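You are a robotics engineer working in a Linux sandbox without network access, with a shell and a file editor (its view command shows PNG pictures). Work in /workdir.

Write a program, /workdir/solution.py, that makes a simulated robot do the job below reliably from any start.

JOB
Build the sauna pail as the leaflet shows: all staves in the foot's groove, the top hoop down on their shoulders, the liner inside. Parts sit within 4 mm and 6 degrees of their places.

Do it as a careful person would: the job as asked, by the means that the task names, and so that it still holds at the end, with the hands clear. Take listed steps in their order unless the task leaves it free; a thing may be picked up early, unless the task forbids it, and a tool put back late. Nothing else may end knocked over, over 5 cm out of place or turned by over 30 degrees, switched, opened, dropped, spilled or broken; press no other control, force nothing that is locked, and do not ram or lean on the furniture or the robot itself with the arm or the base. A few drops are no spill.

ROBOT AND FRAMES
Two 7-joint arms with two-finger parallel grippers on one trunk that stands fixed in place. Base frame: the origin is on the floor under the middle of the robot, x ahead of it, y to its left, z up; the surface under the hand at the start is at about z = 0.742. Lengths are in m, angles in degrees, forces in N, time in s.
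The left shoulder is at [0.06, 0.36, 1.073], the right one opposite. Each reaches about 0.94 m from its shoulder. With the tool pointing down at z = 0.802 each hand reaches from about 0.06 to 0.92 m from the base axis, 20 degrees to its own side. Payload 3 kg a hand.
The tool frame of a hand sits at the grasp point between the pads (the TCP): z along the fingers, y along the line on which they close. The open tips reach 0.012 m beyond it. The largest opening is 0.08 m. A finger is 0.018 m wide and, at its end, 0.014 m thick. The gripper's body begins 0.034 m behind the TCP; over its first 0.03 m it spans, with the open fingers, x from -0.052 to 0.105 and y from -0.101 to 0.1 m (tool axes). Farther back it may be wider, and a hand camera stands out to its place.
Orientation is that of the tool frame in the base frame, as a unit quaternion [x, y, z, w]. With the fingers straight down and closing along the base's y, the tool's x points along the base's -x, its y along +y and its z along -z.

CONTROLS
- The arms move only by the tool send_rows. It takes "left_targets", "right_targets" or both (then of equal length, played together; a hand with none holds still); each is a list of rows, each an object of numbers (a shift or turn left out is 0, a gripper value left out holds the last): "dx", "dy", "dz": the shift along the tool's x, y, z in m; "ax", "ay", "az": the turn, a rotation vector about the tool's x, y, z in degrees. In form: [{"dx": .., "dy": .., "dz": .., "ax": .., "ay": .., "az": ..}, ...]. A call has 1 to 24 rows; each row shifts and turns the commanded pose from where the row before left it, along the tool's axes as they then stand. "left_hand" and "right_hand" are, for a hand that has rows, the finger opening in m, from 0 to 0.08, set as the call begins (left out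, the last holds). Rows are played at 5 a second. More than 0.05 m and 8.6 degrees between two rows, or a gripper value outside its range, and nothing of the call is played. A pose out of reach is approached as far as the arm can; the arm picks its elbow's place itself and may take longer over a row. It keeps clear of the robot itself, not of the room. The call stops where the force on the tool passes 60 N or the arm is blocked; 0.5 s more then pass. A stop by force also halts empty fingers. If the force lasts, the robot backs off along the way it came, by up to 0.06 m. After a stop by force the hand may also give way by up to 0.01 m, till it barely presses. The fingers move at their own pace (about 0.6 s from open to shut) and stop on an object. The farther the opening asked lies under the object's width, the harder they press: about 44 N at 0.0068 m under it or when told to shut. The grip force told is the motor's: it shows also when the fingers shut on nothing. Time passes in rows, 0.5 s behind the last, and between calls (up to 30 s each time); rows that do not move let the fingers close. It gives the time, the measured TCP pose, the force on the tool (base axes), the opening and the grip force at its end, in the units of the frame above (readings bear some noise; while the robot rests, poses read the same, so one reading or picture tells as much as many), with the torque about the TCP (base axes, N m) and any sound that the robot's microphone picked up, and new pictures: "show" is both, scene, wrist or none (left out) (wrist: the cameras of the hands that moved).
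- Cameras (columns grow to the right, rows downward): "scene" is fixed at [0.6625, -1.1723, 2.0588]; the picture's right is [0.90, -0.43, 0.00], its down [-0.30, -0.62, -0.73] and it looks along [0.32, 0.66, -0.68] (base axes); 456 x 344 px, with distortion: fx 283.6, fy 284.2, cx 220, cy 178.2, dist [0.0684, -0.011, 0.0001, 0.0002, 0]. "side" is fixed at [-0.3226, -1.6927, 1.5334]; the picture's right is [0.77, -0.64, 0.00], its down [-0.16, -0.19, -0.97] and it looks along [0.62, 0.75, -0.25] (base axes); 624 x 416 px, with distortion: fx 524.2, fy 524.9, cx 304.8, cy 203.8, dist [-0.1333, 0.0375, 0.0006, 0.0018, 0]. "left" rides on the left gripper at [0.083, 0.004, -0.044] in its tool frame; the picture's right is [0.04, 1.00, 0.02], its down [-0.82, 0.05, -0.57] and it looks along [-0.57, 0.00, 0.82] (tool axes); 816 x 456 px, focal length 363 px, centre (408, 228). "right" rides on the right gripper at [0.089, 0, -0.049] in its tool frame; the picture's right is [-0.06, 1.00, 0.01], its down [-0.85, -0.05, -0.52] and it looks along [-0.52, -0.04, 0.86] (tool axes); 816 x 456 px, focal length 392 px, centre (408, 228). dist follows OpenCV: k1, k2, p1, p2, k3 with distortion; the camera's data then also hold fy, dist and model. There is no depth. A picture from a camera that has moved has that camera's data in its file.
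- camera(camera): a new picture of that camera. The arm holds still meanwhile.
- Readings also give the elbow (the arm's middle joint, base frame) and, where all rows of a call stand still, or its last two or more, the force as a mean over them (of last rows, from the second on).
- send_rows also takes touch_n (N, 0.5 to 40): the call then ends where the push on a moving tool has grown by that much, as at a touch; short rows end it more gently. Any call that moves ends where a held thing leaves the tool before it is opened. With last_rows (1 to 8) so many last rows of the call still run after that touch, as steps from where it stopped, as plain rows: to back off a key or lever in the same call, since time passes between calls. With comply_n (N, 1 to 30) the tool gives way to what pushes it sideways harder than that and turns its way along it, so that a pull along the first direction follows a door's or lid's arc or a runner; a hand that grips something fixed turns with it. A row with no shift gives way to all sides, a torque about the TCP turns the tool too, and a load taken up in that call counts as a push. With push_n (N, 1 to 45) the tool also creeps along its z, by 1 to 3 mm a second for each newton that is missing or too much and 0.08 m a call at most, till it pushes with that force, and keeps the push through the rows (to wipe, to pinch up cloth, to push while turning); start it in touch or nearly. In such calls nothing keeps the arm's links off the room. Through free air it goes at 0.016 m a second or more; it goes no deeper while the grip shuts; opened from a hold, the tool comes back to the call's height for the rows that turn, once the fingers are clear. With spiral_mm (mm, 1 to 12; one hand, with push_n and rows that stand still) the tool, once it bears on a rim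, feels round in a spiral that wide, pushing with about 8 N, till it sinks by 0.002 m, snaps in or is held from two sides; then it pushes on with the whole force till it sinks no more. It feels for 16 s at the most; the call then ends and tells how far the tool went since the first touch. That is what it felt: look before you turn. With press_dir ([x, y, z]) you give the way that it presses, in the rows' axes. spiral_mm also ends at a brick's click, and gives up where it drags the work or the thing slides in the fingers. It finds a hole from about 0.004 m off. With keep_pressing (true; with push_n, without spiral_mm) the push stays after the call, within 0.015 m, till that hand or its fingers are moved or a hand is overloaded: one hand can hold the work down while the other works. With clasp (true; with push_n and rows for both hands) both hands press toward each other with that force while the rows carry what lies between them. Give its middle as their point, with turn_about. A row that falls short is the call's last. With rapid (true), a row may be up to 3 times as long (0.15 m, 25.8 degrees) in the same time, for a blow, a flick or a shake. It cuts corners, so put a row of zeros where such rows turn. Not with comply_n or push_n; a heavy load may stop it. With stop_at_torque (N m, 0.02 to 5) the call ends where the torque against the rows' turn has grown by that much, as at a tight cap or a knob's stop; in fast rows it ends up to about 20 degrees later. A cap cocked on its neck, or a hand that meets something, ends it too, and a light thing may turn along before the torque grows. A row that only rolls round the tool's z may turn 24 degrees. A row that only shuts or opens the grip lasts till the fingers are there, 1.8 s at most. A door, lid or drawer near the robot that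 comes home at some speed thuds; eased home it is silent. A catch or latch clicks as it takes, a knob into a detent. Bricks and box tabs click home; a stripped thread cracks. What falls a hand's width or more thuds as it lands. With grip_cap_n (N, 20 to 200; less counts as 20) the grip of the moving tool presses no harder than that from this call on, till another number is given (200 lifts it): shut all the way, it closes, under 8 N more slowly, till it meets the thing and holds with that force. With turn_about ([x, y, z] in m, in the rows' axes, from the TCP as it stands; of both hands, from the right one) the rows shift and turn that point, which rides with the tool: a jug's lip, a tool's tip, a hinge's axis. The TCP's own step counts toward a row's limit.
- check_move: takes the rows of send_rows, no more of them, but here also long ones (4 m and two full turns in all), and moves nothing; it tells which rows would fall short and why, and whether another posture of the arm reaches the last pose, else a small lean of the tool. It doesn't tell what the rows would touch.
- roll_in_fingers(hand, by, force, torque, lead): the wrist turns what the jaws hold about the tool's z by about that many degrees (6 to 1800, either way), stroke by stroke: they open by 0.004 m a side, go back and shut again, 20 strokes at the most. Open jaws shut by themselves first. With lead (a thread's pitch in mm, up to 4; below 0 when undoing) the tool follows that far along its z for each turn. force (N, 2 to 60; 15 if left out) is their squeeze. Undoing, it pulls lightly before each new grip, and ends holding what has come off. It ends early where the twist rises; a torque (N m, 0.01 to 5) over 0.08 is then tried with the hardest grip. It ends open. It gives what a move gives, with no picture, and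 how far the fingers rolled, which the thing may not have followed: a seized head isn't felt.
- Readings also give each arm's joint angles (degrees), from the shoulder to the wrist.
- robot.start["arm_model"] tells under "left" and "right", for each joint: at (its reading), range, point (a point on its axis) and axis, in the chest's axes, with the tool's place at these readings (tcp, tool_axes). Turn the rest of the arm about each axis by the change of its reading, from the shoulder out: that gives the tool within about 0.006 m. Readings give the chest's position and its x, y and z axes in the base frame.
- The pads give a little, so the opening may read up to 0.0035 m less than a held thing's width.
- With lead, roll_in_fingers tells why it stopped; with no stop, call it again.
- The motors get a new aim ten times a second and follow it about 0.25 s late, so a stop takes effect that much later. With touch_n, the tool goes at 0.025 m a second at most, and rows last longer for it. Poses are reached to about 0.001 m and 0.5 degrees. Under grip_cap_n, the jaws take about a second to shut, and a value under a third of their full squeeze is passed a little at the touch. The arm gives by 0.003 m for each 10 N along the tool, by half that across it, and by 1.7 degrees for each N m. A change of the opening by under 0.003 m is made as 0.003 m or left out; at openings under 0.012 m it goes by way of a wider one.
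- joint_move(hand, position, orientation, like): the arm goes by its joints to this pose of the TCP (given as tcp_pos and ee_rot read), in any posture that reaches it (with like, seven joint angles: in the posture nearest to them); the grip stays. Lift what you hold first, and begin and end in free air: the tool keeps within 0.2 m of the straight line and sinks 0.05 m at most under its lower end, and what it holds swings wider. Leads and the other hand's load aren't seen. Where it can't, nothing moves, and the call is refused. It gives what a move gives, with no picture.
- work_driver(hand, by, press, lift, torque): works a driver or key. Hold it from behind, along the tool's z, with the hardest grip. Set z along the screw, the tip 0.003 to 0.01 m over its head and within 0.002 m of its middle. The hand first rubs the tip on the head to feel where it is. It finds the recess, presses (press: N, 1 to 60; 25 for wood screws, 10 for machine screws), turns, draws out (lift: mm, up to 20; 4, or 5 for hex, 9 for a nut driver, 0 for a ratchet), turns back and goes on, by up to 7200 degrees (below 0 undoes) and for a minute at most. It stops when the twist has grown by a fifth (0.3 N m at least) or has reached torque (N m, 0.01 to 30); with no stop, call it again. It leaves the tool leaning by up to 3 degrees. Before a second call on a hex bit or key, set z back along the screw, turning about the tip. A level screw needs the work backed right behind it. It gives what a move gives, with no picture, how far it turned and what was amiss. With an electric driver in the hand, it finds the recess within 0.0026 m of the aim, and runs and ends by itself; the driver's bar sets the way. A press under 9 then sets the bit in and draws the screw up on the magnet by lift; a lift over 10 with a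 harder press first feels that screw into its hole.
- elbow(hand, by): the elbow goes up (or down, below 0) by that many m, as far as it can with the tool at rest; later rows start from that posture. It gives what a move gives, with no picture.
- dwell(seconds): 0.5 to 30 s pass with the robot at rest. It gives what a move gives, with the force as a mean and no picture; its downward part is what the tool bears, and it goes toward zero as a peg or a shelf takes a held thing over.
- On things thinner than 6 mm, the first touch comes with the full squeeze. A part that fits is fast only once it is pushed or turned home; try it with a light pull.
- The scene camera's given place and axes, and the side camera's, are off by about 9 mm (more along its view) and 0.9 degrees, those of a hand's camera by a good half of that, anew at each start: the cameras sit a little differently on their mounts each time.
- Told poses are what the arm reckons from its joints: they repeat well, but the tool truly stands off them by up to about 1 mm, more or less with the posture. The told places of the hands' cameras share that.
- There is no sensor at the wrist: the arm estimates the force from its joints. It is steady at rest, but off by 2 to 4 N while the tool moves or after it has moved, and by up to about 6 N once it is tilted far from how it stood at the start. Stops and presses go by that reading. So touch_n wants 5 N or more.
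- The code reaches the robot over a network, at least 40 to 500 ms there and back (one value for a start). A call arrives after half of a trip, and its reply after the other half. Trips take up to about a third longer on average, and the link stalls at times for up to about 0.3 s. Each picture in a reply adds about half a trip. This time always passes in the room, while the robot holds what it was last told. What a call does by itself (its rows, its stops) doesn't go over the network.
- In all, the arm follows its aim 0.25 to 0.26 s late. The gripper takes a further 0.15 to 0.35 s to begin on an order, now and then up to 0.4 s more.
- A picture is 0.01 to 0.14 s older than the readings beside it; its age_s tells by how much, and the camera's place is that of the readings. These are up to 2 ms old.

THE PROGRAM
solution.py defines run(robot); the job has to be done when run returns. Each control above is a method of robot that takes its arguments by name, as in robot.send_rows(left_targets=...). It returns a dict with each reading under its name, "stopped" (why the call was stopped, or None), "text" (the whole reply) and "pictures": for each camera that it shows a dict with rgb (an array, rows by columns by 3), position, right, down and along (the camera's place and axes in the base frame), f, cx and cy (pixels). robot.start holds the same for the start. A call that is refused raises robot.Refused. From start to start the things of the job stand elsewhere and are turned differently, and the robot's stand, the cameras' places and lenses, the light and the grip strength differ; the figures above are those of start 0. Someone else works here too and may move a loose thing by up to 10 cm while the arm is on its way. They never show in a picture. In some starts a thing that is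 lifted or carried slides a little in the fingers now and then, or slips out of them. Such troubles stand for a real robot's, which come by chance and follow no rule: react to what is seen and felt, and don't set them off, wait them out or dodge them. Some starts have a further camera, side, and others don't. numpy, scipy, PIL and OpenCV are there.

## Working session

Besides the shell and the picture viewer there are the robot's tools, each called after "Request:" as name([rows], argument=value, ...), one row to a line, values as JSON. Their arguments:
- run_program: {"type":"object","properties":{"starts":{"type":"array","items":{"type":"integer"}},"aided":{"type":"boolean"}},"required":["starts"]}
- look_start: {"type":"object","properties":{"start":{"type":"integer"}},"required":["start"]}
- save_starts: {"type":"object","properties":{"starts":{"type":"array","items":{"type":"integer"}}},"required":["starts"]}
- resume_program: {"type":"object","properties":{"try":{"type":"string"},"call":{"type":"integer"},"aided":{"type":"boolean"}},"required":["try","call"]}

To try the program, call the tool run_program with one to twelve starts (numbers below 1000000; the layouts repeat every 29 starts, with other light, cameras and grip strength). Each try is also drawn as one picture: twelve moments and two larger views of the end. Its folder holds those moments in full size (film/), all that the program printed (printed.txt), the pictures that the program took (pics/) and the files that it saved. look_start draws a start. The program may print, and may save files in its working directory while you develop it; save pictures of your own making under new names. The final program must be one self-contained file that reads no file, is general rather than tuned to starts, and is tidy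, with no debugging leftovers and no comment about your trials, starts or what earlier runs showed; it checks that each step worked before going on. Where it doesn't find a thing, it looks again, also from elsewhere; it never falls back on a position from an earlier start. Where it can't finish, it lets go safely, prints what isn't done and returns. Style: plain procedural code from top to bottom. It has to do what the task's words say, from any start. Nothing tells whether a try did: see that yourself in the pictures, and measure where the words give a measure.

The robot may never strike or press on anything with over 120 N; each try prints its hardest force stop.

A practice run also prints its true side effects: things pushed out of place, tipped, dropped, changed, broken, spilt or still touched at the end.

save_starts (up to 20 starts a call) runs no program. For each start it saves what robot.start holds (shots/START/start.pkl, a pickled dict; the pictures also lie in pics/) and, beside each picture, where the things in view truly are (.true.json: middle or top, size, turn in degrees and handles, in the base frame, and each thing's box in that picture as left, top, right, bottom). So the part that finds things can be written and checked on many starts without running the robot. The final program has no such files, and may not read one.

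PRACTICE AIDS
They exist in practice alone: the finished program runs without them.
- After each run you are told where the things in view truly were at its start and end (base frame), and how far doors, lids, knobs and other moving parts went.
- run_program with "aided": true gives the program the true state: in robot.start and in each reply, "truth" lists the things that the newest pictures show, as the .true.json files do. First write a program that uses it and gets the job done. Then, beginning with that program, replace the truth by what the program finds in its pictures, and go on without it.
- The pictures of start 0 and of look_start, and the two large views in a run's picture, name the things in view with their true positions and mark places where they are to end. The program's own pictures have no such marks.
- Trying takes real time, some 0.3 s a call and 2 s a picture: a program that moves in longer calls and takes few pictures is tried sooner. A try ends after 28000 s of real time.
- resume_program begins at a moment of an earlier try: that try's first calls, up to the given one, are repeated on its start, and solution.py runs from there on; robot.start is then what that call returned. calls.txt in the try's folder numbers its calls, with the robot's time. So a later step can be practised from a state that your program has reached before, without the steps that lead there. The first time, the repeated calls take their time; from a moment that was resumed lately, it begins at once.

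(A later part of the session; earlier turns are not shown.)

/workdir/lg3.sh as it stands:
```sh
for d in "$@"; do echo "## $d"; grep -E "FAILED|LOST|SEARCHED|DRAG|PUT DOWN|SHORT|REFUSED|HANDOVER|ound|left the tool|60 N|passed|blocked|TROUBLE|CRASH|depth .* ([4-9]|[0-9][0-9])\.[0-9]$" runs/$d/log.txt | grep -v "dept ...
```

Request:
run_program(starts=[116,117,118,120,123,124,125,127,128,129,132,133], aided=true)

```text
start 116: the program ran to its end; ended at 844 s after 423 calls; force stops 0; side effects: none; picture: runs/033_start116/film.png
truly, at the start (base frame, m): long handle stave middle [0.756, -0.128, 0.839], turned 93.0 degrees; pail stave middle [0.826, -0.418, 0.806], turned -104.0 degrees; pail stave middle [0.761, -0.417, 0.806], turned -113.0 degrees; pail stave middle [0.725, -0.397, 0.806], turned 79.0 degrees; pail stave middle [0.903, -0.147, 0.806], turned -101.0 degrees; pail stave middle [0.716, -0.111, 0.806], turned 79.0 degrees; pail stave middle [0.662, -0.385, 0.806], turned -101.0 degrees; pail stave middle [0.821, -0.123, 0.806], turned 82.0 degrees; copper top hoop middle [0.813, 0.069, 0.762], turned 86.0 degrees; black pail liner middle [0.651, -0.575, 0.804], turned -40.0 degrees; pail foot middle [0.801, -0.27, 0.768], turned -101.0 degrees; pail work board middle [0.783, -0.266, 0.756], turned -101.0 degrees
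truly, at the end (base frame, m): long handle stave middle [0.866, -0.281, 0.843], turned 79.0 degrees; pail stave middle [0.746, -0.307, 0.81], turned -56.0 degrees; pail stave middle [0.856, -0.231, 0.81], turned 124.0 degrees; pail stave middle [0.736, -0.256, 0.81], turned -101.0 degrees; pail stave middle [0.765, -0.214, 0.81], turned -146.0 degrees; pail stave middle [0.839, -0.324, 0.81], turned 34.0 degrees; pail stave middle [0.789, -0.334, 0.81], turned -11.0 degrees; pail stave middle [0.814, -0.204, 0.81], turned 169.0 degrees; copper top hoop middle [0.801, -0.269, 0.85], turned 79.0 degrees; black pail liner middle [0.802, -0.269, 0.831], turned 135.0 degrees; folded blue t-shirt middle [0.589, -0.946, 0.773], turned -100.0 degrees; folded yellow t-shirt middle [0.6, -0.944, 0.752], turned -102.0 degrees
The pail is built.

start 117: the program ran to its end; ended at 839 s after 495 calls; force stops 0; side effects: none; picture: runs/033_start117/film.png
truly, at the start (base frame, m): long handle stave middle [0.803, -0.123, 0.843], turned -81.0 degrees; pail stave middle [0.867, -0.113, 0.809], turned -81.0 degrees; pail stave middle [0.608, 0.152, 0.809], turned -79.0 degrees; pail stave middle [0.738, -0.134, 0.809], turned 99.0 degrees; pail stave middle [0.674, -0.144, 0.809], turned 99.0 degrees; pail stave middle [0.822, 0.17, 0.809], turned 99.0 degrees; pail stave middle [0.693, 0.15, 0.809], turned 99.0 degrees; pail stave middle [0.757, 0.16, 0.809], turned -81.0 degrees; copper top hoop middle [0.644, 0.32, 0.764], turned 29.0 degrees; black pail liner middle [0.824, -0.309, 0.808], turned -98.0 degrees
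truly, at the end (base frame, m): long handle stave middle [0.834, 0.028, 0.847], turned 99.0 degrees; pail stave middle [0.713, 0.056, 0.813], turned -126.0 degrees; pail stave middle [0.728, -0.038, 0.813], turned -36.0 degrees; pail stave middle [0.779, -0.05, 0.813], turned 9.0 degrees; pail stave middle [0.823, -0.024, 0.813], turned 54.0 degrees; pail stave middle [0.757, 0.084, 0.813], turned -171.0 degrees; pail stave middle [0.808, 0.073, 0.813], turned 144.0 degrees; pail stave middle [0.701, 0.006, 0.813], turned -81.0 degrees; copper top hoop middle [0.768, 0.017, 0.854], turned 100.0 degrees; black pail liner middle [0.768, 0.017, 0.835], turned -6.0 degrees
The pail is built.

start 118: the program ran to its end; ended at 1598 s after 698 calls; force stops 0; side effects: none; picture: runs/033_start118/film.png
truly, at the start (base frame, m): long handle stave middle [0.754, 0.074, 0.832], turned 75.0 degrees; pail stave middle [0.809, -0.237, 0.798], turned -105.0 degrees; pail stave middle [0.718, -0.216, 0.798], turned -106.0 degrees; pail stave middle [0.685, -0.192, 0.798], turned 75.0 degrees; pail stave middle [0.881, 0.041, 0.798], turned 75.0 degrees; pail stave middle [0.674, 0.101, 0.798], turned 69.0 degrees; pail stave middle [0.6, -0.177, 0.798], turned -95.0 degrees; pail stave middle [0.797, 0.058, 0.798], turned -97.0 degrees; copper top hoop middle [0.847, 0.287, 0.752], turned -123.0 degrees; black pail liner middle [0.589, -0.33, 0.796], turned -88.0 degrees; pail foot middle [0.769, -0.078, 0.758], turned -105.0 degrees; pail work board middle [0.75, -0.073, 0.746], turned -105.0 degrees
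truly, at the end (base frame, m): long handle stave middle [0.836, -0.095, 0.836], turned 76.0 degrees; pail stave middle [0.711, -0.113, 0.802], turned -59.0 degrees; pail stave middle [0.828, -0.043, 0.802], turned 120.0 degrees; pail stave middle [0.735, -0.019, 0.802], turned -149.0 degrees; pail stave middle [0.787, -0.012, 0.802], turned 166.0 degrees; pail stave middle [0.805, -0.137, 0.802], turned 30.0 degrees; pail stave middle [0.753, -0.145, 0.802], turned -14.0 degrees; pail stave middle [0.703, -0.061, 0.802], turned -105.0 degrees; copper top hoop middle [0.77, -0.078, 0.842], turned -105.0 degrees; black pail liner middle [0.77, -0.078, 0.824], turned -3.0 degrees; folded blue t-shirt middle [0.515, -0.74, 0.763], turned -103.0 degrees; folded yellow t-shirt middle [0.526, -0.739, 0.741], turned -106.0 degrees; red t-shirt middle [0.763, -0.615, 0.763], its own corners (two of the hem, then the upper outer ends) [[0.685, -0.599, 0.733], [0.757, -0.609, 0.733], [0.786, -0.722, 0.732], [0.729, -0.526, 0.732]], the middle of its top edge [0.838, -0.657, 0.736], 21% lying open
The pail is built.

start 120: the program ran to its end; ended at 852 s after 408 calls; force stops 0; side effects: none; picture: runs/033_start120/film.png
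truly, at the start (base frame, m): long handle stave middle [0.745, -0.025, 0.839], turned -101.0 degrees; pail stave middle [0.782, -0.306, 0.808], turned -99.0 degrees; pail stave middle [0.722, -0.297, 0.808], turned -99.0 degrees; pail stave middle [0.661, -0.287, 0.808], turned 81.0 degrees; pail stave middle [0.579, -0.26, 0.808], turned 81.0 degrees; pail stave middle [0.646, 0.003, 0.808], turned 81.0 degrees; pail stave middle [0.703, -0.023, 0.808], turned 81.0 degrees; pail stave middle [0.824, -0.041, 0.808], turned -99.0 degrees; copper top hoop middle [0.8, 0.149, 0.765], turned -171.0 degrees; black pail liner middle [0.719, -0.418, 0.806], turned -149.0 degrees; pail foot middle [0.731, -0.163, 0.771], turned -99.0 degrees; pail work board middle [0.712, -0.16, 0.76], turned -99.0 degrees
truly, at the end (base frame, m): long handle stave middle [0.791, -0.172, 0.843], turned 81.0 degrees; pail stave middle [0.667, -0.152, 0.812], turned -99.0 degrees; pail stave middle [0.719, -0.226, 0.812], turned -9.0 degrees; pail stave middle [0.78, -0.125, 0.812], turned 126.0 degrees; pail stave middle [0.766, -0.215, 0.812], turned 36.0 degrees; pail stave middle [0.677, -0.2, 0.812], turned -54.0 degrees; pail stave middle [0.739, -0.1, 0.812], turned 171.0 degrees; pail stave middle [0.692, -0.111, 0.812], turned -144.0 degrees; copper top hoop middle [0.728, -0.163, 0.849], turned -99.0 degrees; black pail liner middle [0.728, -0.163, 0.832], turned 120.0 degrees; folded blue t-shirt middle [0.544, -0.847, 0.777], turned -98.0 degrees; folded yellow t-shirt middle [0.554, -0.844, 0.756], turned -100.0 degrees; red t-shirt middle [0.778, -0.697, 0.778], its own corners (two of the hem, then the upper outer ends) [[0.699, -0.689, 0.747], [0.772, -0.692, 0.747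], [0.811, -0.802, 0.747], [0.736, -0.613, 0.747]], the middle of its top edge [0.857, -0.732, 0.751], 21% lying open
The pail is built.

start 123: the program ran to its end; ended at 852 s after 473 calls; force stops 0; side effects: none; picture: runs/033_start123/film.png
truly, at the start (base frame, m): long handle stave middle [0.584, 0.184, 0.838], turned -76.0 degrees; pail stave middle [0.664, 0.186, 0.806], turned 103.0 degrees; pail stave middle [0.784, -0.061, 0.806], turned -77.0 degrees; pail stave middle [0.725, -0.075, 0.806], turned 103.0 degrees; pail stave middle [0.671, -0.111, 0.806], turned 103.0 degrees; pail stave middle [0.818, -0.059, 0.806], turned 95.0 degrees; pail stave middle [0.783, 0.214, 0.806], turned 103.0 degrees; pail stave middle [0.724, 0.2, 0.806], turned -77.0 degrees; copper top hoop middle [0.629, 0.396, 0.764], turned -156.0 degrees; black pail liner middle [0.807, -0.265, 0.805], turned -95.0 degrees; pail foot middle [0.742, 0.067, 0.769], turned -77.0 degrees; pail work board middle [0.724, 0.063, 0.758], turned -77.0 degrees
truly, at the end (base frame, m): long handle stave middle [0.805, 0.081, 0.841], turned 103.0 degrees; pail stave middle [0.776, 0.121, 0.81], turned 148.0 degrees; pail stave middle [0.689, 0.101, 0.81], turned -122.0 degrees; pail stave middle [0.797, 0.033, 0.81], turned 58.0 degrees; pail stave middle [0.757, 0.005, 0.81], turned 13.0 degrees; pail stave middle [0.729, 0.129, 0.81], turned -167.0 degrees; pail stave middle [0.681, 0.053, 0.81], turned -77.0 degrees; pail stave middle [0.709, 0.013, 0.81], turned -32.0 degrees; copper top hoop middle [0.742, 0.067, 0.847], turned 13.0 degrees; black pail liner middle [0.743, 0.068, 0.83], turned -121.0 degrees
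The pail is built.

start 124: the program ran to its end; ended at 1668 s after 810 calls; force stops 0; side effects: none; picture: runs/033_start124/film.png
truly, at the start (base frame, m): long handle stave middle [0.654, -0.075, 0.842], turned 82.0 degrees; pail stave middle [0.836, -0.1, 0.81], turned -98.0 degrees; pail stave middle [0.779, -0.382, 0.81], turned -90.0 degrees; pail stave middle [0.739, -0.357, 0.81], turned 82.0 degrees; pail stave middle [0.603, -0.324, 0.81], turned 76.0 degrees; pail stave middle [0.678, -0.349, 0.81], turned -98.0 degrees; pail stave middle [0.715, -0.083, 0.81], turned 82.0 degrees; pail stave middle [0.775, -0.092, 0.81], turned -98.0 degrees; copper top hoop middle [0.765, 0.072, 0.768], turned 37.0 degrees; black pail liner middle [0.738, -0.51, 0.809], turned -113.0 degrees
truly, at the end (base frame, m): long handle stave middle [0.807, -0.231, 0.845], turned 82.0 degrees; pail stave middle [0.706, -0.171, 0.814], turned -143.0 degrees; pail stave middle [0.681, -0.214, 0.814], turned -98.0 degrees; pail stave middle [0.795, -0.184, 0.814], turned 127.0 degrees; pail stave middle [0.754, -0.16, 0.814], turned 172.0 degrees; pail stave middle [0.694, -0.261, 0.814], turned -53.0 degrees; pail stave middle [0.782, -0.274, 0.814], turned 37.0 degrees; pail stave middle [0.735, -0.286, 0.814], turned -8.0 degrees; copper top hoop middle [0.745, -0.222, 0.851], turned 37.0 degrees; black pail liner middle [0.744, -0.222, 0.834], turned 157.0 degrees; folded blue t-shirt middle [0.571, -0.91, 0.78], turned -97.0 degrees; folded yellow t-shirt middle [0.582, -0.907, 0.758], turned -99.0 degrees
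The pail is built.

start 125: the program ran to its end; ended at 896 s after 461 calls; force stops 0; side effects: none; picture: runs/033_start125/film.png
truly, at the start (base frame, m): long handle stave middle [0.751, -0.094, 0.836], turned -79.0 degrees; pail stave middle [0.855, -0.068, 0.803], turned 84.0 degrees; pail stave middle [0.816, -0.081, 0.803], turned -79.0 degrees; pail stave middle [0.805, 0.21, 0.803], turned 105.0 degrees; pail stave middle [0.689, -0.113, 0.803], turned -79.0 degrees; pail stave middle [0.632, 0.177, 0.803], turned -79.0 degrees; pail stave middle [0.696, 0.189, 0.803], turned 101.0 degrees; pail stave middle [0.761, 0.202, 0.803], turned -79.0 degrees; copper top hoop middle [0.74, 0.419, 0.757], turned 12.0 degrees; black pail liner middle [0.739, -0.253, 0.801], turned -178.0 degrees; pail foot middle [0.776, 0.058, 0.763], turned -79.0 degrees; pail work board middle [0.756, 0.054, 0.751], turned -79.0 degrees
truly, at the end (base frame, m): long handle stave middle [0.843, 0.072, 0.84], turned 101.0 degrees; pail stave middle [0.719, 0.097, 0.807], turned -124.0 degrees; pail stave middle [0.763, 0.126, 0.807], turned -169.0 degrees; pail stave middle [0.814, 0.115, 0.807], turned 146.0 degrees; pail stave middle [0.789, -0.008, 0.807], turned 11.0 degrees; pail stave middle [0.737, 0.003, 0.807], turned -34.0 degrees; pail stave middle [0.833, 0.021, 0.807], turned 56.0 degrees; pail stave middle [0.709, 0.047, 0.807], turned -79.0 degrees; copper top hoop middle [0.776, 0.061, 0.847], turned 11.0 degrees; black pail liner middle [0.777, 0.058, 0.829], turned 29.0 degrees
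The pail is built.

start 127: the program ran to its end; ended at 829 s after 435 calls; force stops 0; side effects: none; picture: runs/033_start127/film.png
truly, at the start (base frame, m): long handle stave middle [0.626, 0.094, 0.843], turned 101.0 degrees; pail stave middle [0.845, -0.195, 0.81], turned -91.0 degrees; pail stave middle [0.779, -0.201, 0.81], turned -90.0 degrees; pail stave middle [0.713, -0.194, 0.81], turned 89.0 degrees; pail stave middle [0.647, -0.193, 0.81], turned 89.0 degrees; pail stave middle [0.83, 0.074, 0.81], turned -89.0 degrees; pail stave middle [0.717, 0.095, 0.81], turned 89.0 degrees; pail stave middle [0.783, 0.094, 0.81], turned -91.0 degrees; copper top hoop middle [0.728, 0.292, 0.764], turned -119.0 degrees; black pail liner middle [0.781, -0.369, 0.808], turned 11.0 degrees; pail foot middle [0.768, -0.05, 0.77], turned -91.0 degrees; pail work board middle [0.748, -0.05, 0.758], turned -91.0 degrees
truly, at the end (base frame, m): long handle stave middle [0.836, -0.051, 0.847], turned 89.0 degrees; pail stave middle [0.768, 0.019, 0.814], turned 179.0 degrees; pail stave middle [0.718, -0.098, 0.814], turned -46.0 degrees; pail stave middle [0.816, -0.099, 0.814], turned 45.0 degrees; pail stave middle [0.767, -0.119, 0.814], turned -1.0 degrees; pail stave middle [0.72, -0.001, 0.814], turned -136.0 degrees; pail stave middle [0.816, -0.002, 0.814], turned 134.0 degrees; pail stave middle [0.699, -0.049, 0.814], turned -91.0 degrees; copper top hoop middle [0.767, -0.05, 0.854], turned -1.0 degrees; black pail liner middle [0.768, -0.052, 0.836], turned 100.0 degrees; folded blue t-shirt middle [0.679, -0.753, 0.774], turned -89.0 degrees
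The pail is built.

start 128: the program ran to its end; ended at 842 s after 506 calls; force stops 0; side effects: none; picture: runs/033_start128/film.png
truly, at the start (base frame, m): long handle stave middle [0.698, -0.076, 0.831], turned 89.0 degrees; pail stave middle [0.857, -0.348, 0.799], turned -99.0 degrees; pail stave middle [0.795, -0.352, 0.799], turned -85.0 degrees; pail stave middle [0.735, -0.334, 0.799], turned 92.0 degrees; pail stave middle [0.693, -0.317, 0.799], turned 85.0 degrees; pail stave middle [0.861, -0.07, 0.799], turned -105.0 degrees; pail stave middle [0.738, -0.089, 0.799], turned 106.0 degrees; pail stave middle [0.822, -0.079, 0.799], turned -93.0 degrees; copper top hoop middle [0.707, 0.122, 0.753], turned 49.0 degrees; black pail liner middle [0.885, -0.501, 0.797], turned -3.0 degrees; pail work board middle [0.788, -0.213, 0.75], turned -91.0 degrees
truly, at the end (base frame, m): long handle stave middle [0.87, -0.216, 0.834], turned 88.0 degrees; pail stave middle [0.855, -0.17, 0.803], turned 134.0 degrees; pail stave middle [0.806, -0.278, 0.803], turned -2.0 degrees; pail stave middle [0.851, -0.261, 0.803], turned 43.0 degrees; pail stave middle [0.743, -0.213, 0.803], turned -92.0 degrees; pail stave middle [0.763, -0.167, 0.803], turned -137.0 degrees; pail stave middle [0.761, -0.258, 0.803], turned -47.0 degrees; pail stave middle [0.81, -0.149, 0.803], turned 178.0 degrees; copper top hoop middle [0.807, -0.214, 0.841], turned 44.0 degrees; black pail liner middle [0.807, -0.214, 0.823], turned 87.0 degrees
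The pail is built.

start 129: the program ran to its end; ended at 752 s after 428 calls; force stops 0; side effects: none; picture: runs/033_start129/film.png
truly, at the start (base frame, m): long handle stave middle [0.716, -0.004, 0.84], turned 87.0 degrees; pail stave middle [0.84, -0.01, 0.808], turned 87.0 degrees; pail stave middle [0.765, -0.278, 0.808], turned -93.0 degrees; pail stave middle [0.68, -0.264, 0.808], turned 78.0 degrees; pail stave middle [0.618, -0.27, 0.808], turned 106.0 degrees; pail stave middle [0.655, -0.001, 0.808], turned 87.0 degrees; pail stave middle [0.827, -0.281, 0.808], turned 87.0 degrees; pail stave middle [0.778, -0.007, 0.808], turned -93.0 degrees; copper top hoop middle [0.855, 0.19, 0.762], turned -68.0 degrees; black pail liner middle [0.738, -0.443, 0.806], turned -73.0 degrees; pail foot middle [0.759, -0.142, 0.771], turned -93.0 degrees; pail work board middle [0.741, -0.141, 0.76], turned -93.0 degrees
truly, at the end (base frame, m): long handle stave middle [0.824, -0.145, 0.844], turned 87.0 degrees; pail stave middle [0.718, -0.093, 0.812], turned -138.0 degrees; pail stave middle [0.697, -0.138, 0.812], turned -93.0 degrees; pail stave middle [0.758, -0.206, 0.812], turned -3.0 degrees; pail stave middle [0.713, -0.185, 0.812], turned -48.0 degrees; pail stave middle [0.804, -0.189, 0.812], turned 42.0 degrees; pail stave middle [0.764, -0.077, 0.812], turned 177.0 degrees; pail stave middle [0.808, -0.098, 0.812], turned 132.0 degrees; copper top hoop middle [0.761, -0.141, 0.849], turned -48.0 degrees; black pail liner middle [0.761, -0.141, 0.833], turned -165.0 degrees; folded blue t-shirt middle [0.647, -0.842, 0.777], turned -91.0 degrees; folded yellow t-shirt middle [0.657, -0.838, 0.756], turned -94.0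 degrees
The pail is built.

start 132: the program ran to its end; ended at 897 s after 495 calls; force stops 0; side effects: none; picture: runs/033_start132/film.png
truly, at the start (base frame, m): long handle stave middle [0.704, 0.149, 0.84], turned -81.0 degrees; pail stave middle [0.873, -0.112, 0.807], turned -81.0 degrees; pail stave middle [0.81, -0.121, 0.807], turned -81.0 degrees; pail stave middle [0.719, -0.13, 0.807], turned 111.0 degrees; pail stave middle [0.682, -0.14, 0.807], turned 99.0 degrees; pail stave middle [0.64, 0.14, 0.807], turned -81.0 degrees; pail stave middle [0.831, 0.168, 0.807], turned 99.0 degrees; pail stave middle [0.742, 0.172, 0.807], turned -68.0 degrees; copper top hoop middle [0.602, 0.293, 0.762], turned -104.0 degrees; black pail liner middle [0.924, -0.201, 0.805], turned -100.0 degrees; pail foot middle [0.776, 0.017, 0.768], turned -81.0 degrees; pail work board middle [0.757, 0.014, 0.756], turned -81.0 degrees
truly, at the end (base frame, m): long handle stave middle [0.842, 0.028, 0.844], turned 99.0 degrees; pail stave middle [0.722, 0.057, 0.811], turned -127.0 degrees; pail stave middle [0.765, 0.083, 0.811], turned -172.0 degrees; pail stave middle [0.83, -0.022, 0.811], turned 54.0 degrees; pail stave middle [0.786, -0.049, 0.811], turned 9.0 degrees; pail stave middle [0.736, -0.036, 0.811], turned -36.0 degrees; pail stave middle [0.815, 0.071, 0.811], turned 143.0 degrees; pail stave middle [0.71, 0.008, 0.811], turned -82.0 degrees; copper top hoop middle [0.776, 0.019, 0.851], turned -36.0 degrees; black pail liner middle [0.777, 0.017, 0.832], turned -18.0 degrees
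The pail is built.

start 133: the program ran to its end; ended at 1913 s after 997 calls; force stops 0; side effects: none; picture: runs/033_start133/film.png
truly, at the start (base frame, m): long handle stave middle [0.697, -0.254, 0.832], turned -81.0 degrees; pail stave middle [0.845, 0.058, 0.798], turned -81.0 degrees; pail stave middle [0.826, -0.234, 0.798], turned 99.0 degrees; pail stave middle [0.737, -0.24, 0.798], turned 86.0 degrees; pail stave middle [0.652, 0.028, 0.798], turned 99.0 degrees; pail stave middle [0.89, -0.224, 0.798], turned 99.0 degrees; pail stave middle [0.716, 0.038, 0.798], turned 99.0 degrees; pail stave middle [0.775, 0.057, 0.798], turned -81.0 degrees; copper top hoop middle [0.758, 0.271, 0.753], turned -158.0 degrees; black pail liner middle [0.88, -0.364, 0.796], turned -20.0 degrees; pail foot middle [0.79, -0.095, 0.759], turned -81.0 degrees; pail work board middle [0.771, -0.098, 0.747], turned -81.0 degrees
truly, at the end (base frame, m): long handle stave middle [0.858, -0.085, 0.836], turned 99.0 degrees; pail stave middle [0.736, -0.055, 0.802], turned -126.0 degrees; pail stave middle [0.724, -0.106, 0.802], turned -81.0 degrees; pail stave middle [0.846, -0.136, 0.802], turned 54.0 degrees; pail stave middle [0.752, -0.15, 0.802], turned -36.0 degrees; pail stave middle [0.781, -0.028, 0.802], turned -171.0 degrees; pail stave middle [0.801, -0.162, 0.802], turned 9.0 degrees; pail stave middle [0.831, -0.041, 0.802], turned 144.0 degrees; copper top hoop middle [0.792, -0.096, 0.842], turned -126.0 degrees; black pail liner middle [0.79, -0.096, 0.824], turned 34.0 degrees
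The pail is built.
```

```bash
cd /workdir; N=40 sh lg3.sh $(ls runs | grep ^033)
```

```text
## 033_start116
[319] depth (0, 0) 17.4
## 033_start117
[70] LOST handle [225.2 -25.04 6.49
[70] FAILED True
[82] SEARCHED 000 [([236 -21 1 -14 12 -79.])]
[265] depth (0, 0) 22.4
[272] depth (0, 1.3) 22.4
## 033_start118
[212] stop l 434.3 stopped in row 3 LEFT TOOL [-0.8, 1.5, -0.6] 0.0 
[212] FAILED False
[216] LOST stave [-231.03 -32.9 107.11
[229] SEARCHED 000 [([-242 -23 6 -34 106 -105.])]
[229] HANDOVER
[261] stop r 550.7 stopped in row 5 LEFT TOOL [-0.4, 0.7, -0.2] 0.0 
[262] FAILED False
[268] LOST stave [193.15 -56.87 37.57
[280] SEARCHED 100 []
[293] SEARCHED 000 [([28 18 -5 82 -38 -35.])]
[309] stop r 693.5 stopped in row 1 LEFT TOOL [1.0, -0.2, 2.4] 0.0 
[309] FAILED False
[315] LOST stave [192.4 -48.02 114.35
[327] SEARCHED 000 [([28 18 -5 82 -38 -35.]), ([219 -17 5 -89 10 -10.])]
[327] HANDOVER
[453] LOST stave [27.55 18.45 -4.78
[478] SEARCHED 100 []
[491] SEARCHED 100 []
[504] SEARCHED 000 [([193 -122 12 -23 120 -101.])]
[531] HANDOVER
## 033_start120
[246] stop r 527.1 stopped in row 10 LEFT TOOL [-0.4, -3.8, 1.8] 0.0428 
[246] FAILED True
[246] PUT DOWN [-134.11 72.97 -0.08 0.04 0.03 0.03]
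[251] LOST stave [-130.76 55.8 155.82
[263] SEARCHED 000 []
## 033_start123
[311] stop l 580.5 stopped in row 6 LEFT TOOL [-2.0, 0.7, 0.0] 0.0 
[311] FAILED False
[315] LOST hoop [-350.79 -30.33 202.53
[328] SEARCHED 000 []
[414] stop r 751.0 stopped in row 4 LEFT TOOL [1.0, -1.4, -3.1] 0.0 
[414] FAILED False
[418] LOST liner [339.26 -11.85 140.94
[430] SEARCHED 000 []
## 033_start124
[80] FAILED True
[80] PUT DOWN [119.54 -127.02 -0.13 0.07 -0.05 173.39]
[112] FAILED True
[112] PUT DOWN [118.97 -127.35 1.72 -0.38 0.01 173.51]
[140] FAILED True
[140] PUT DOWN [118.7 -127.92 1.87 -0.78 -0.27 173.03]
[149] LOST stave [63.16 -153.19 44.09
[163] SEARCHED 000 [([127 -157 21 2 125 127.])]
[163] HANDOVER
[223] FAILED True
[223] PUT DOWN [-287.52 -0.13 1.14 0.27 0.67 134.94]
[254] FAILED True
[254] PUT DOWN [-133.93 -49.11 0.45 -0.05 -0.1 -179.96]
[286] FAILED True
[286] PUT DOWN [-133.92 -49.43 0.37 0.02 0.01 179.65]
[317] FAILED True
[317] PUT DOWN [-133.5 -49.3 0.17 -0.03 -0.15 179.71]
[479] FAILED True
[479] PUT DOWN [-287.92 -0.23 0.07 0.03 -0.01 134.9 ]
[504] stop r 1039.6 stopped in row 4 LEFT TOOL [-0.4, -0.1, -2.8] 0.0 
[504] FAILED False
[510] LOST stave [-286.72 3.78 30.25
[523] SEARCHED 000 [([-289 -3 6 -38 -85 102.])]
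[534] stop l 1127.3 stopped in row 4 LEFT TOOL [-0.3, 2.8, -1.2] 0.0 
[534] FAILED False
[540] LOST stave [-289.33 -2.75 127.25
[554] SEARCHED 000 [([-300 -17 5 -38 -81 103.])]
[754] LOST liner [285.83 32.34 0.16
[754] FAILED True
[768] SEARCHED 000 []
## 033_start125
## 033_start127
[319] depth (0, 0) 17.2
## 033_start128
## 033_start129
[265] FAILED True
[265] PUT DOWN [184.84 18.89 0.19 -0.04 -0.15 90.18]
[341] depth (0, 0) 17.1
## 033_start132
[288] LOST stave [-150.42 -19.89 23.91
[301] SEARCHED 000 [([-142 -25 22 -89 -1 1.])]
[301] DRAG 50 left [1.68 -89.98 -0.02] 1.5 [0.78 0.16 0.79 -81.47 -0. -0. ]
[307] LOST stave [-140.31 -57.84 21.93
[308] SHORT left [-0.8 -0.63 6.3 -0.16 -0.01 -0. ]
[321] SEARCHED 000 [([-140 -54 22 -88 -1 1.])]
[321] HANDOVER
[399] depth (0, 0) 17.6
## 033_start133
[179] LOST stave [-149.31 11.45 -0.77
[179] FAILED True
[192] SEARCHED 000 []
[303] LOST stave [-195.21 -50.74 9.15
[315] SEARCHED 000 [([-200 -51 5 -69 -69 68.])]
[315] HANDOVER
[385] SHORT left [77.91 -58.18 -0.14 -0.3 -0.31 8.33]
[385] FAILED True
[385] PUT DOWN [-366.49 25.05 -0.32 0.02 0.01 12.6 ]
[414] SHORT left [-104.48 56.48 -0.04 -0.19 -0.06 23.52]
[414] FAILED True
[414] PUT DOWN [-365.83 24.64 -0.69 -0.35 -0.18 12.3 ]
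[443] SHORT left [-77.75 57.72 0.11 0.13 0.16 8.08]
[443] FAILED True
[443] PUT DOWN [-365.51 25.94 -1.22 0.01 -0.44 12.14]
[472] SHORT left [62.81 -58.19 0.39 -0.1 -0.22 -2.85]
[472] FAILED True
[472] PUT DOWN [-365.2 27.08 -2.06 0.32 -0.29 12.16]
[501] stop l 982.6 stopped in row 5 LEFT TOOL [-1.1, -0.1, -1.2] 0.0 
[501] FAILED False
[507] LOST hoop [-365.13 28.24 163.53
[523] SEARCHED 000 []
[534] SHORT left [62.63 -63.27 0.12 0.11 0.38 -17.35]
[534] FAILED True
[534] PUT DOWN [-364.63 28.02 -1.88 -0. -0.12 12. ]
[535] stop l 1046.1 stopped in row 6 LEFT TOOL [-1.3, -2.3, -0.6] 0.0 
[539] LOST hoop [-275.33 27.42 216.19
[555] SEARCHED 000 []
[567] SHORT left [100.83 -51.02 0.11 -2.17 -1.84 21.85]
[567] FAILED True
[567] PUT DOWN [-233.46 29.18 7.98 -3. -6.38 37.29]
[596] SHORT left [-88.67 46.78 12.68 4.34 2.77 19.15]
[596] FAILED True
[596] PUT DOWN [-234.21 28.53 7.92 -3.68 -6.17 37.11]
[625] SHORT left [110. 18.73 -15.69 2.85 -2.03 19.3 ]
[625] FAILED True
[625] PUT DOWN [-234.35 28.83 7.66 -3.4 -6.51 37.28]
[651] LOST hoop [-234.3 28.77 8.02
[651] FAILED True
[663] SHORT left [8.22 0.01 2.33 0.23 -1.76 0.11]
```

```bash
cd /workdir && show() { awk -F'[][]' -v a=$2 -v b=$3 '$2>=a && $2<=b' runs/$1/log.txt | grep -v "cand\|views\|check\|inspect" | sed -E 's/  +/ /g; s/\[ /[/g' | cut -c1-200; }; echo 133; show 033_start133 281 303; show 033_start133 372 416 | grep "=====\|SHORT\|elbow\|UNW"; echo 132; show 033_start132 262 288; echo 117; show 033_start117 38 70
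```

```text
133
[282] target [0.81 154.5 ]
[282] TRUE before grasp err [-0.46 -0.03 -0.03] yaw 0.3 tilt 0.0 0
[289] held 0.76 [1.41 -0.55 0.02 0.45 -1.21 0.13] [0.74 82.5 ] [0.73 86. ]
[289] TRUE held, seen err [-0.1 0.98 0.71] yaw 1.9 tilt 1.3 1
[294] held 0.75 [0.04 -0.04 0.2 -0.06 -0.12 0.1 ] [0.74 83.5 ] [0.73 86. ]
[294] TRUE held, seen err [-0.59 0.83 -0.27] yaw 1.8 tilt 0.0 0
[297] stop l 581.9 stopped in row 11 (left hand): touch l [0.6, -1.5, -1.1] 0.0566 
[297] depth (0, 0) -0.1
[303] rest 0.34 [0.36 120.5 ] [0.29 92.5 ]
[303] TRUE rest err [0.5 -59.01 57.26] yaw 0.1 tilt 1.1 90
[303] LOST stave [-195.21 -50.74 9.15 -1.02 -0.67 89.01]
[303] misfit [1.9 9.1 9.3 1.5]
[303] ===== search
[374] ===== hoop None left w 2 cost 1.4 [-366. 25. 13.] [0.73 0.34 0.76 -158.34 -0.01 -0.02] [0.73 -0.05 0.85 -126.01 -0.02 -0. ]
[385] SHORT left [77.91 -58.18 -0.14 -0.3 -0.31 8.33] [163.6, -76.1, -93.1, 67.7, -75.7, 92.2, -82.9] [0.01 114.28 78.54]
[403] ===== hoop None left w 2 cost 1.4 [-366. 25. 12.] [0.79 0.34 0.76 -23.65 -0.28 0.29] [0.73 -0.05 0.85 54.09 -0.02 -0. ]
[403] elbow [125.1, -71.8, -92.6, 92.0, -71.0, 85.6, -122.4]
[404] elbow [162.7, -28.4, -158.1, 96.7, -10.4, 56.5, -150.6]
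[414] SHORT left [-104.48 56.48 -0.04 -0.19 -0.06 23.52] [163.8, -77.4, -92.2, 64.3, -77.5, 93.9, 78.8] [0.01 33.82 78.71]
132
[267] target [0.79 153. ]
[267] TRUE before grasp err [0.39 1.36 -1.43] yaw -0.8 tilt 0.1 0
[274] held 0.68 [-0.29 0.06 -0.46 0.64 0.15 -0.15] [0.73 85.5 ] [0.56 60. ]
[274] TRUE held, seen err [0.53 1.88 0.39] yaw -2.7 tilt 0.9 1
[279] held 0.68 [0.28 -0.05 -0.1 -0.07 -0.09 -0.12] [0.67 85.5 ] [0.65 74. ]
[279] TRUE held, seen err [-0.78 0.88 -0.32] yaw -1.6 tilt 0.1 0
[282] stop r 497.4 stopped in row 10 (right hand): touch [-0.5, 0.7, 0.1] 0.0557 
[282] depth (0, 0) 1.0
[288] rest 0.35 [0.25 70.5 ] [0.39 120.5 ]
[288] TRUE rest err [-8.5 -48.2 48.36] yaw 0.1 tilt 7.3 90
[288] LOST stave [-150.42 -19.89 23.91 -5.34 5. 0.8 ]
[288] misfit [5.6 23.5 27. 7.4]
[288] ===== search
117
[39] foot [0.71 0.73] [array([-5.79, -2.34, -2.21, -0.25, 0.54, -0.02]), array([-1.12, -1.61, -3.37, 0.08, -0.04, 0.04])]
[39] handle [0.66 0.29 0.26 0.26 0.22 0.21 0.21 0.17]
[39] handle [0.69 0.29 0.26 0.25 0.22 0.21 0.21 0.17]
[39] handle [0.7 0.29 0.26 0.25 0.22 0.21 0.21 0.17]
[39] pads [0.78 0.31 -0.68 0. 0. -0.14] (0.8907945920911491, 52.0)
[39] pads [-0.46 -0.4 -1.14 -0. 0. 0.05] (0.8103822417253861, 33.0)
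[39] scale 1.0301446993688095 [array([-5.96, -2.47, -1.97, -0.25, 0.56, -0.09]), array([-1.14, -3.39, -3.18, -0.12, -0.07, 0.04])]
[39] ===== handle 0 right w 6 cost 12.8 stop [144. 13. -0.] [0.8 -0.12 0.91 99.09 7.92 1.31] [0.78 -0.22 0.91 9.13 1.22 -7.85]
[46] target [0.85 235.5 ]
[46] TRUE before grasp err [-0.1 0.14 1.09] yaw -0.0 tilt 0.1 0
[53] held 0.87 [-0.07 0.37 -0.44 -0.15 0.23 -0.05] [0.87 91.5 ] [0.79 47. ]
[53] TRUE held, seen err [-0.53 0.05 1.87] yaw 0.3 tilt 0.2 0
[58] held 0.73 [0.04 0.01 -0.4 -0.04 0.08 -0.1 ] [0.84 91.5 ] [0.62 129.5 ]
[58] TRUE held, seen err [0.5 -0.06 1.81] yaw -0.1 tilt 0.3 0
[61] stop r 117.7 stopped in row 11 (right hand): touch [-0.4, -0.6, 3.8] 0.0067 
[61] depth (0, 0) 0.3
[67] rest 0.5 [0.27 118. ] [0.68 141. ]
[67] TRUE rest err [5.42 -32.09 8.95] yaw -1.7 tilt 4.2 17
[67] misfit [8.9 6.2 7.9 9.3]
[67] ===== handle 0 right w 37 cost 4.9 [225. -25. -82.] [0.78 -0.22 0.93 -72.05 32.64 8.3 ] [0.83 0.03 0.93 189.09 4.69 -29.57]
[70] LOST handle [225.2 -25.04 6.49 -1.52 4.34 -81.69]
[70] FAILED True
[70] misfit [250.4 2.1 3.8 98.4]
[70] ===== search
```

```bash
cd /workdir && show() { awk -F'[][]' -v a=$2 -v b=$3 '$2>=a && $2<=b' runs/$1/log.txt | grep -v "cand\|views\|check\|inspect" | sed -E 's/  +/ /g; s/\[ /[/g' | cut -c1-200; }; echo 124; show 033_start124 66 150; show 033_start124 238 256; echo 129; show 033_start129 250 266
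```

```text
124
[67] rest 0.82 [0.83 128. ] [0.77 104.5 ]
[67] TRUE rest err [0.15 0.65 0.98] yaw 0.4 tilt 0.2 0
[67] misfit [0.8 -0.8 -0.7 0.3]
[67] ===== stave 1 right w 9 cost 2.0 [120. -127. 173.] [0.6 -0.34 0.84 75.66 19.38 -4.98] [0.77 -0.28 0.84 37.28 12.08 -15.9 ]
[73] target [0.92 170. ]
[73] TRUE before grasp err [-0.24 -0.2 1.28] yaw -0.2 tilt 0.0 0
[80] held 0.79 [-0.8 -0.26 0.65 -0.84 0.34 0.02] [0.82 45. ] [0.68 43. ]
[80] TRUE held, seen err [0.38 -0.26 0.13] yaw -0.2 tilt 1.2 1
[80] FAILED True
[80] PUT DOWN [119.54 -127.02 -0.13 0.07 -0.05 173.39]
[84] held 0.85 [-0.05 -0.01 -0.19 -0.4 -0.04 0.03] [0.84 45. ] [0.78 42. ]
[84] TRUE held, seen err [-0.19 -0.77 0.91] yaw -0.2 tilt 0.1 0
[89] held 0.81 [-0.28 -0.02 0.05 0.04 0.31 0.07] [0.89 45. ] [0.73 87.5 ]
[89] TRUE held, seen err [0.61 -0.21 0.76] yaw 0.3 tilt 0.7 0
[92] stop r 194.8 stopped in row 9 (right hand): touch l [1.0, -1.9, -0.9] 0.0088 
[92] depth (0, 0) -0.1
[98] rest 0.86 [0.84 66.5 ] [0.84 98. ]
[98] TRUE rest err [0.43 0.14 3.11] yaw -0.2 tilt 0.3 0
[98] misfit [187.6 -2.1 -2. 38.5]
[98] ===== stave 1 right w 9 cost 2.8 [119. -127. 174.] [0.6 -0.34 0.84 75.78 14.26 -3.61] [0.77 -0.28 0.84 37.3 9.06 -11.92]
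[98] elbow [-47.5, 4.2, 46.1, 130.7, 25.1, 43.3, -95.1]
[99] elbow [-47.5, 4.2, 46.1, 130.7, 25.1, 43.3, -95.1]
[105] target [0.85 190. ]
[105] TRUE before grasp err [0.21 0.17 3.06] yaw -0.1 tilt 0.3 0
[112] held 0.81 [0.12 -0.12 1.78 -0.94 0.16 0.04] [0.85 47. ] [0.68 45. ]
[112] TRUE held, seen err [0.54 0.25 0.34] yaw 0.4 tilt 0.8 1
[112] FAILED True
[112] PUT DOWN [118.97 -127.35 1.72 -0.38 0.01 173.51]
[116] held 0.86 [0.19 -0.01 -0.05 -0.16 -0.14 0.03] [0.85 47. ] [0.78 41.5 ]
[116] TRUE held, seen err [0.16 0.02 0.77] yaw 0.7 tilt 0.3 0
[121] held 0.81 [-0.23 -0.03 -0.15 -0.02 0.13 0.09] [0.87 47. ] [0.73 87.5 ]
[121] TRUE held, seen err [0.84 -0.62 0.52] yaw 0.6 tilt 0.7 0
[124] stop r 258.7 stopped in row 11 (right hand): touch [1.1, -1.6, -0.6] 0.0084 
[124] depth (0, 0) -1.8
[130] rest 0.87 [0.86 87.5 ] [0.83 98. ]
[130] TRUE rest err [1.09 -0.06 3.26] yaw 0.3 tilt 0.6 0
[130] misfit [188. -2. -1.7 38. ]
[130] ===== stave 1 right w 7 cost 3.2 [119. -128. 173.] [0.6 -0.33 0.86 75.34 18.78 -5.13] [0.77 -0.28 0.86 37.24 12.07 -15.91]
[130] elbow [-49.9, 4.4, 49.9, 130.3, 15.4, 43.0, -86.4]
[131] elbow [-49.9, 4.4, 49.9, 130.3, 15.4, 43.0, -86.4]
[137] target [0.81 171. ]
[137] TRUE before grasp err [0.91 -0.08 3.22] yaw 0.3 tilt 0.6 0
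[140] FAILED True
[140] PUT DOWN [118.7 -127.92 1.87 -0.78 -0.27 173.03]
[143] held 0.39 [-6.65 2.39 8.04 -13.02 -26.85 -0.02] [0.27 50. ] [0.43 96.5 ]
[143] TRUE held, seen err [63.23 44.3 34.98] yaw -2.9 tilt 29.0 90
[149] rest 0.49 [0.48 100.5 ] [0.47 95.5 ]
[149] TRUE rest err [70.66 46.06 41.32] yaw 3.2 tilt 25.5 90
[149] LOST stave [63.16 -153.19 44.09 -39.16 -4.44 -174.11]
[149] misfit [199.6 35.3 51.9 52.7]
[149] ===== search
[149] elbow [-50.1, 4.5, 49.2, 130.4, 22.7, 44.0, -92.4]
[150] elbow [-50.1, 4.5, 49.2, 130.4, 22.7, 44.0, -92.4]
[241] rest 0.82 [0.82 47.5 ] [0.78 99. ]
[241] TRUE rest err [-0.73 -0.27 1.2 ] yaw 0.2 tilt 0.0 0
[241] misfit [336.2 -3.8 -3.8 0.1]
[241] ===== stave 1 right w 7 cost 3.8 [-134. -49. -180.] [0.71 -0.09 0.86 82.3 24.79 -3.28] [0.78 -0.28 0.86 37.28 15.11 -19.88]
[247] target [0.89 138.5 ]
[247] TRUE before grasp err [-0.81 0.38 1.6 ] yaw 0.3 tilt 0.1 0
[254] held 0.82 [-0.69 -0.13 1.65 -1.3 0.33 0.11] [0.87 59. ] [0.69 49. ]
[254] TRUE held, seen err [0.67 -0.04 0.15] yaw 0.8 tilt 1.2 1
[254] FAILED True
[254] PUT DOWN [-133.93 -49.11 0.45 -0.05 -0.1 -179.96]
129
[250] stop r 458.6 stopped in row 8 (right hand): touch l [0.2, -0.3, 2.1] 0.0537 
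[250] depth (0, 0) 0.7
[256] rest 0.72 [0.85 106.5 ] [0.51 75. ]
[256] TRUE rest err [0.44 -0.31 1.17] yaw 0.3 tilt 0.2 0
[256] misfit [0.8 0.2 0.2 0.2]
[256] ===== stave 5 right w 9 cost 0.0 [185. 19. 90.] [0.77 -0.33 0.84 177.31 -0.15 -0.06] [0.72 -0.09 0.84 42.23 -0.03 0.01]
[262] target [0.83 203. ]
[262] TRUE before grasp err [0.72 -0.28 1.15] yaw 0.5 tilt 0.1 0
[265] FAILED True
[265] PUT DOWN [184.84 18.89 0.19 -0.04 -0.15 90.18]
```

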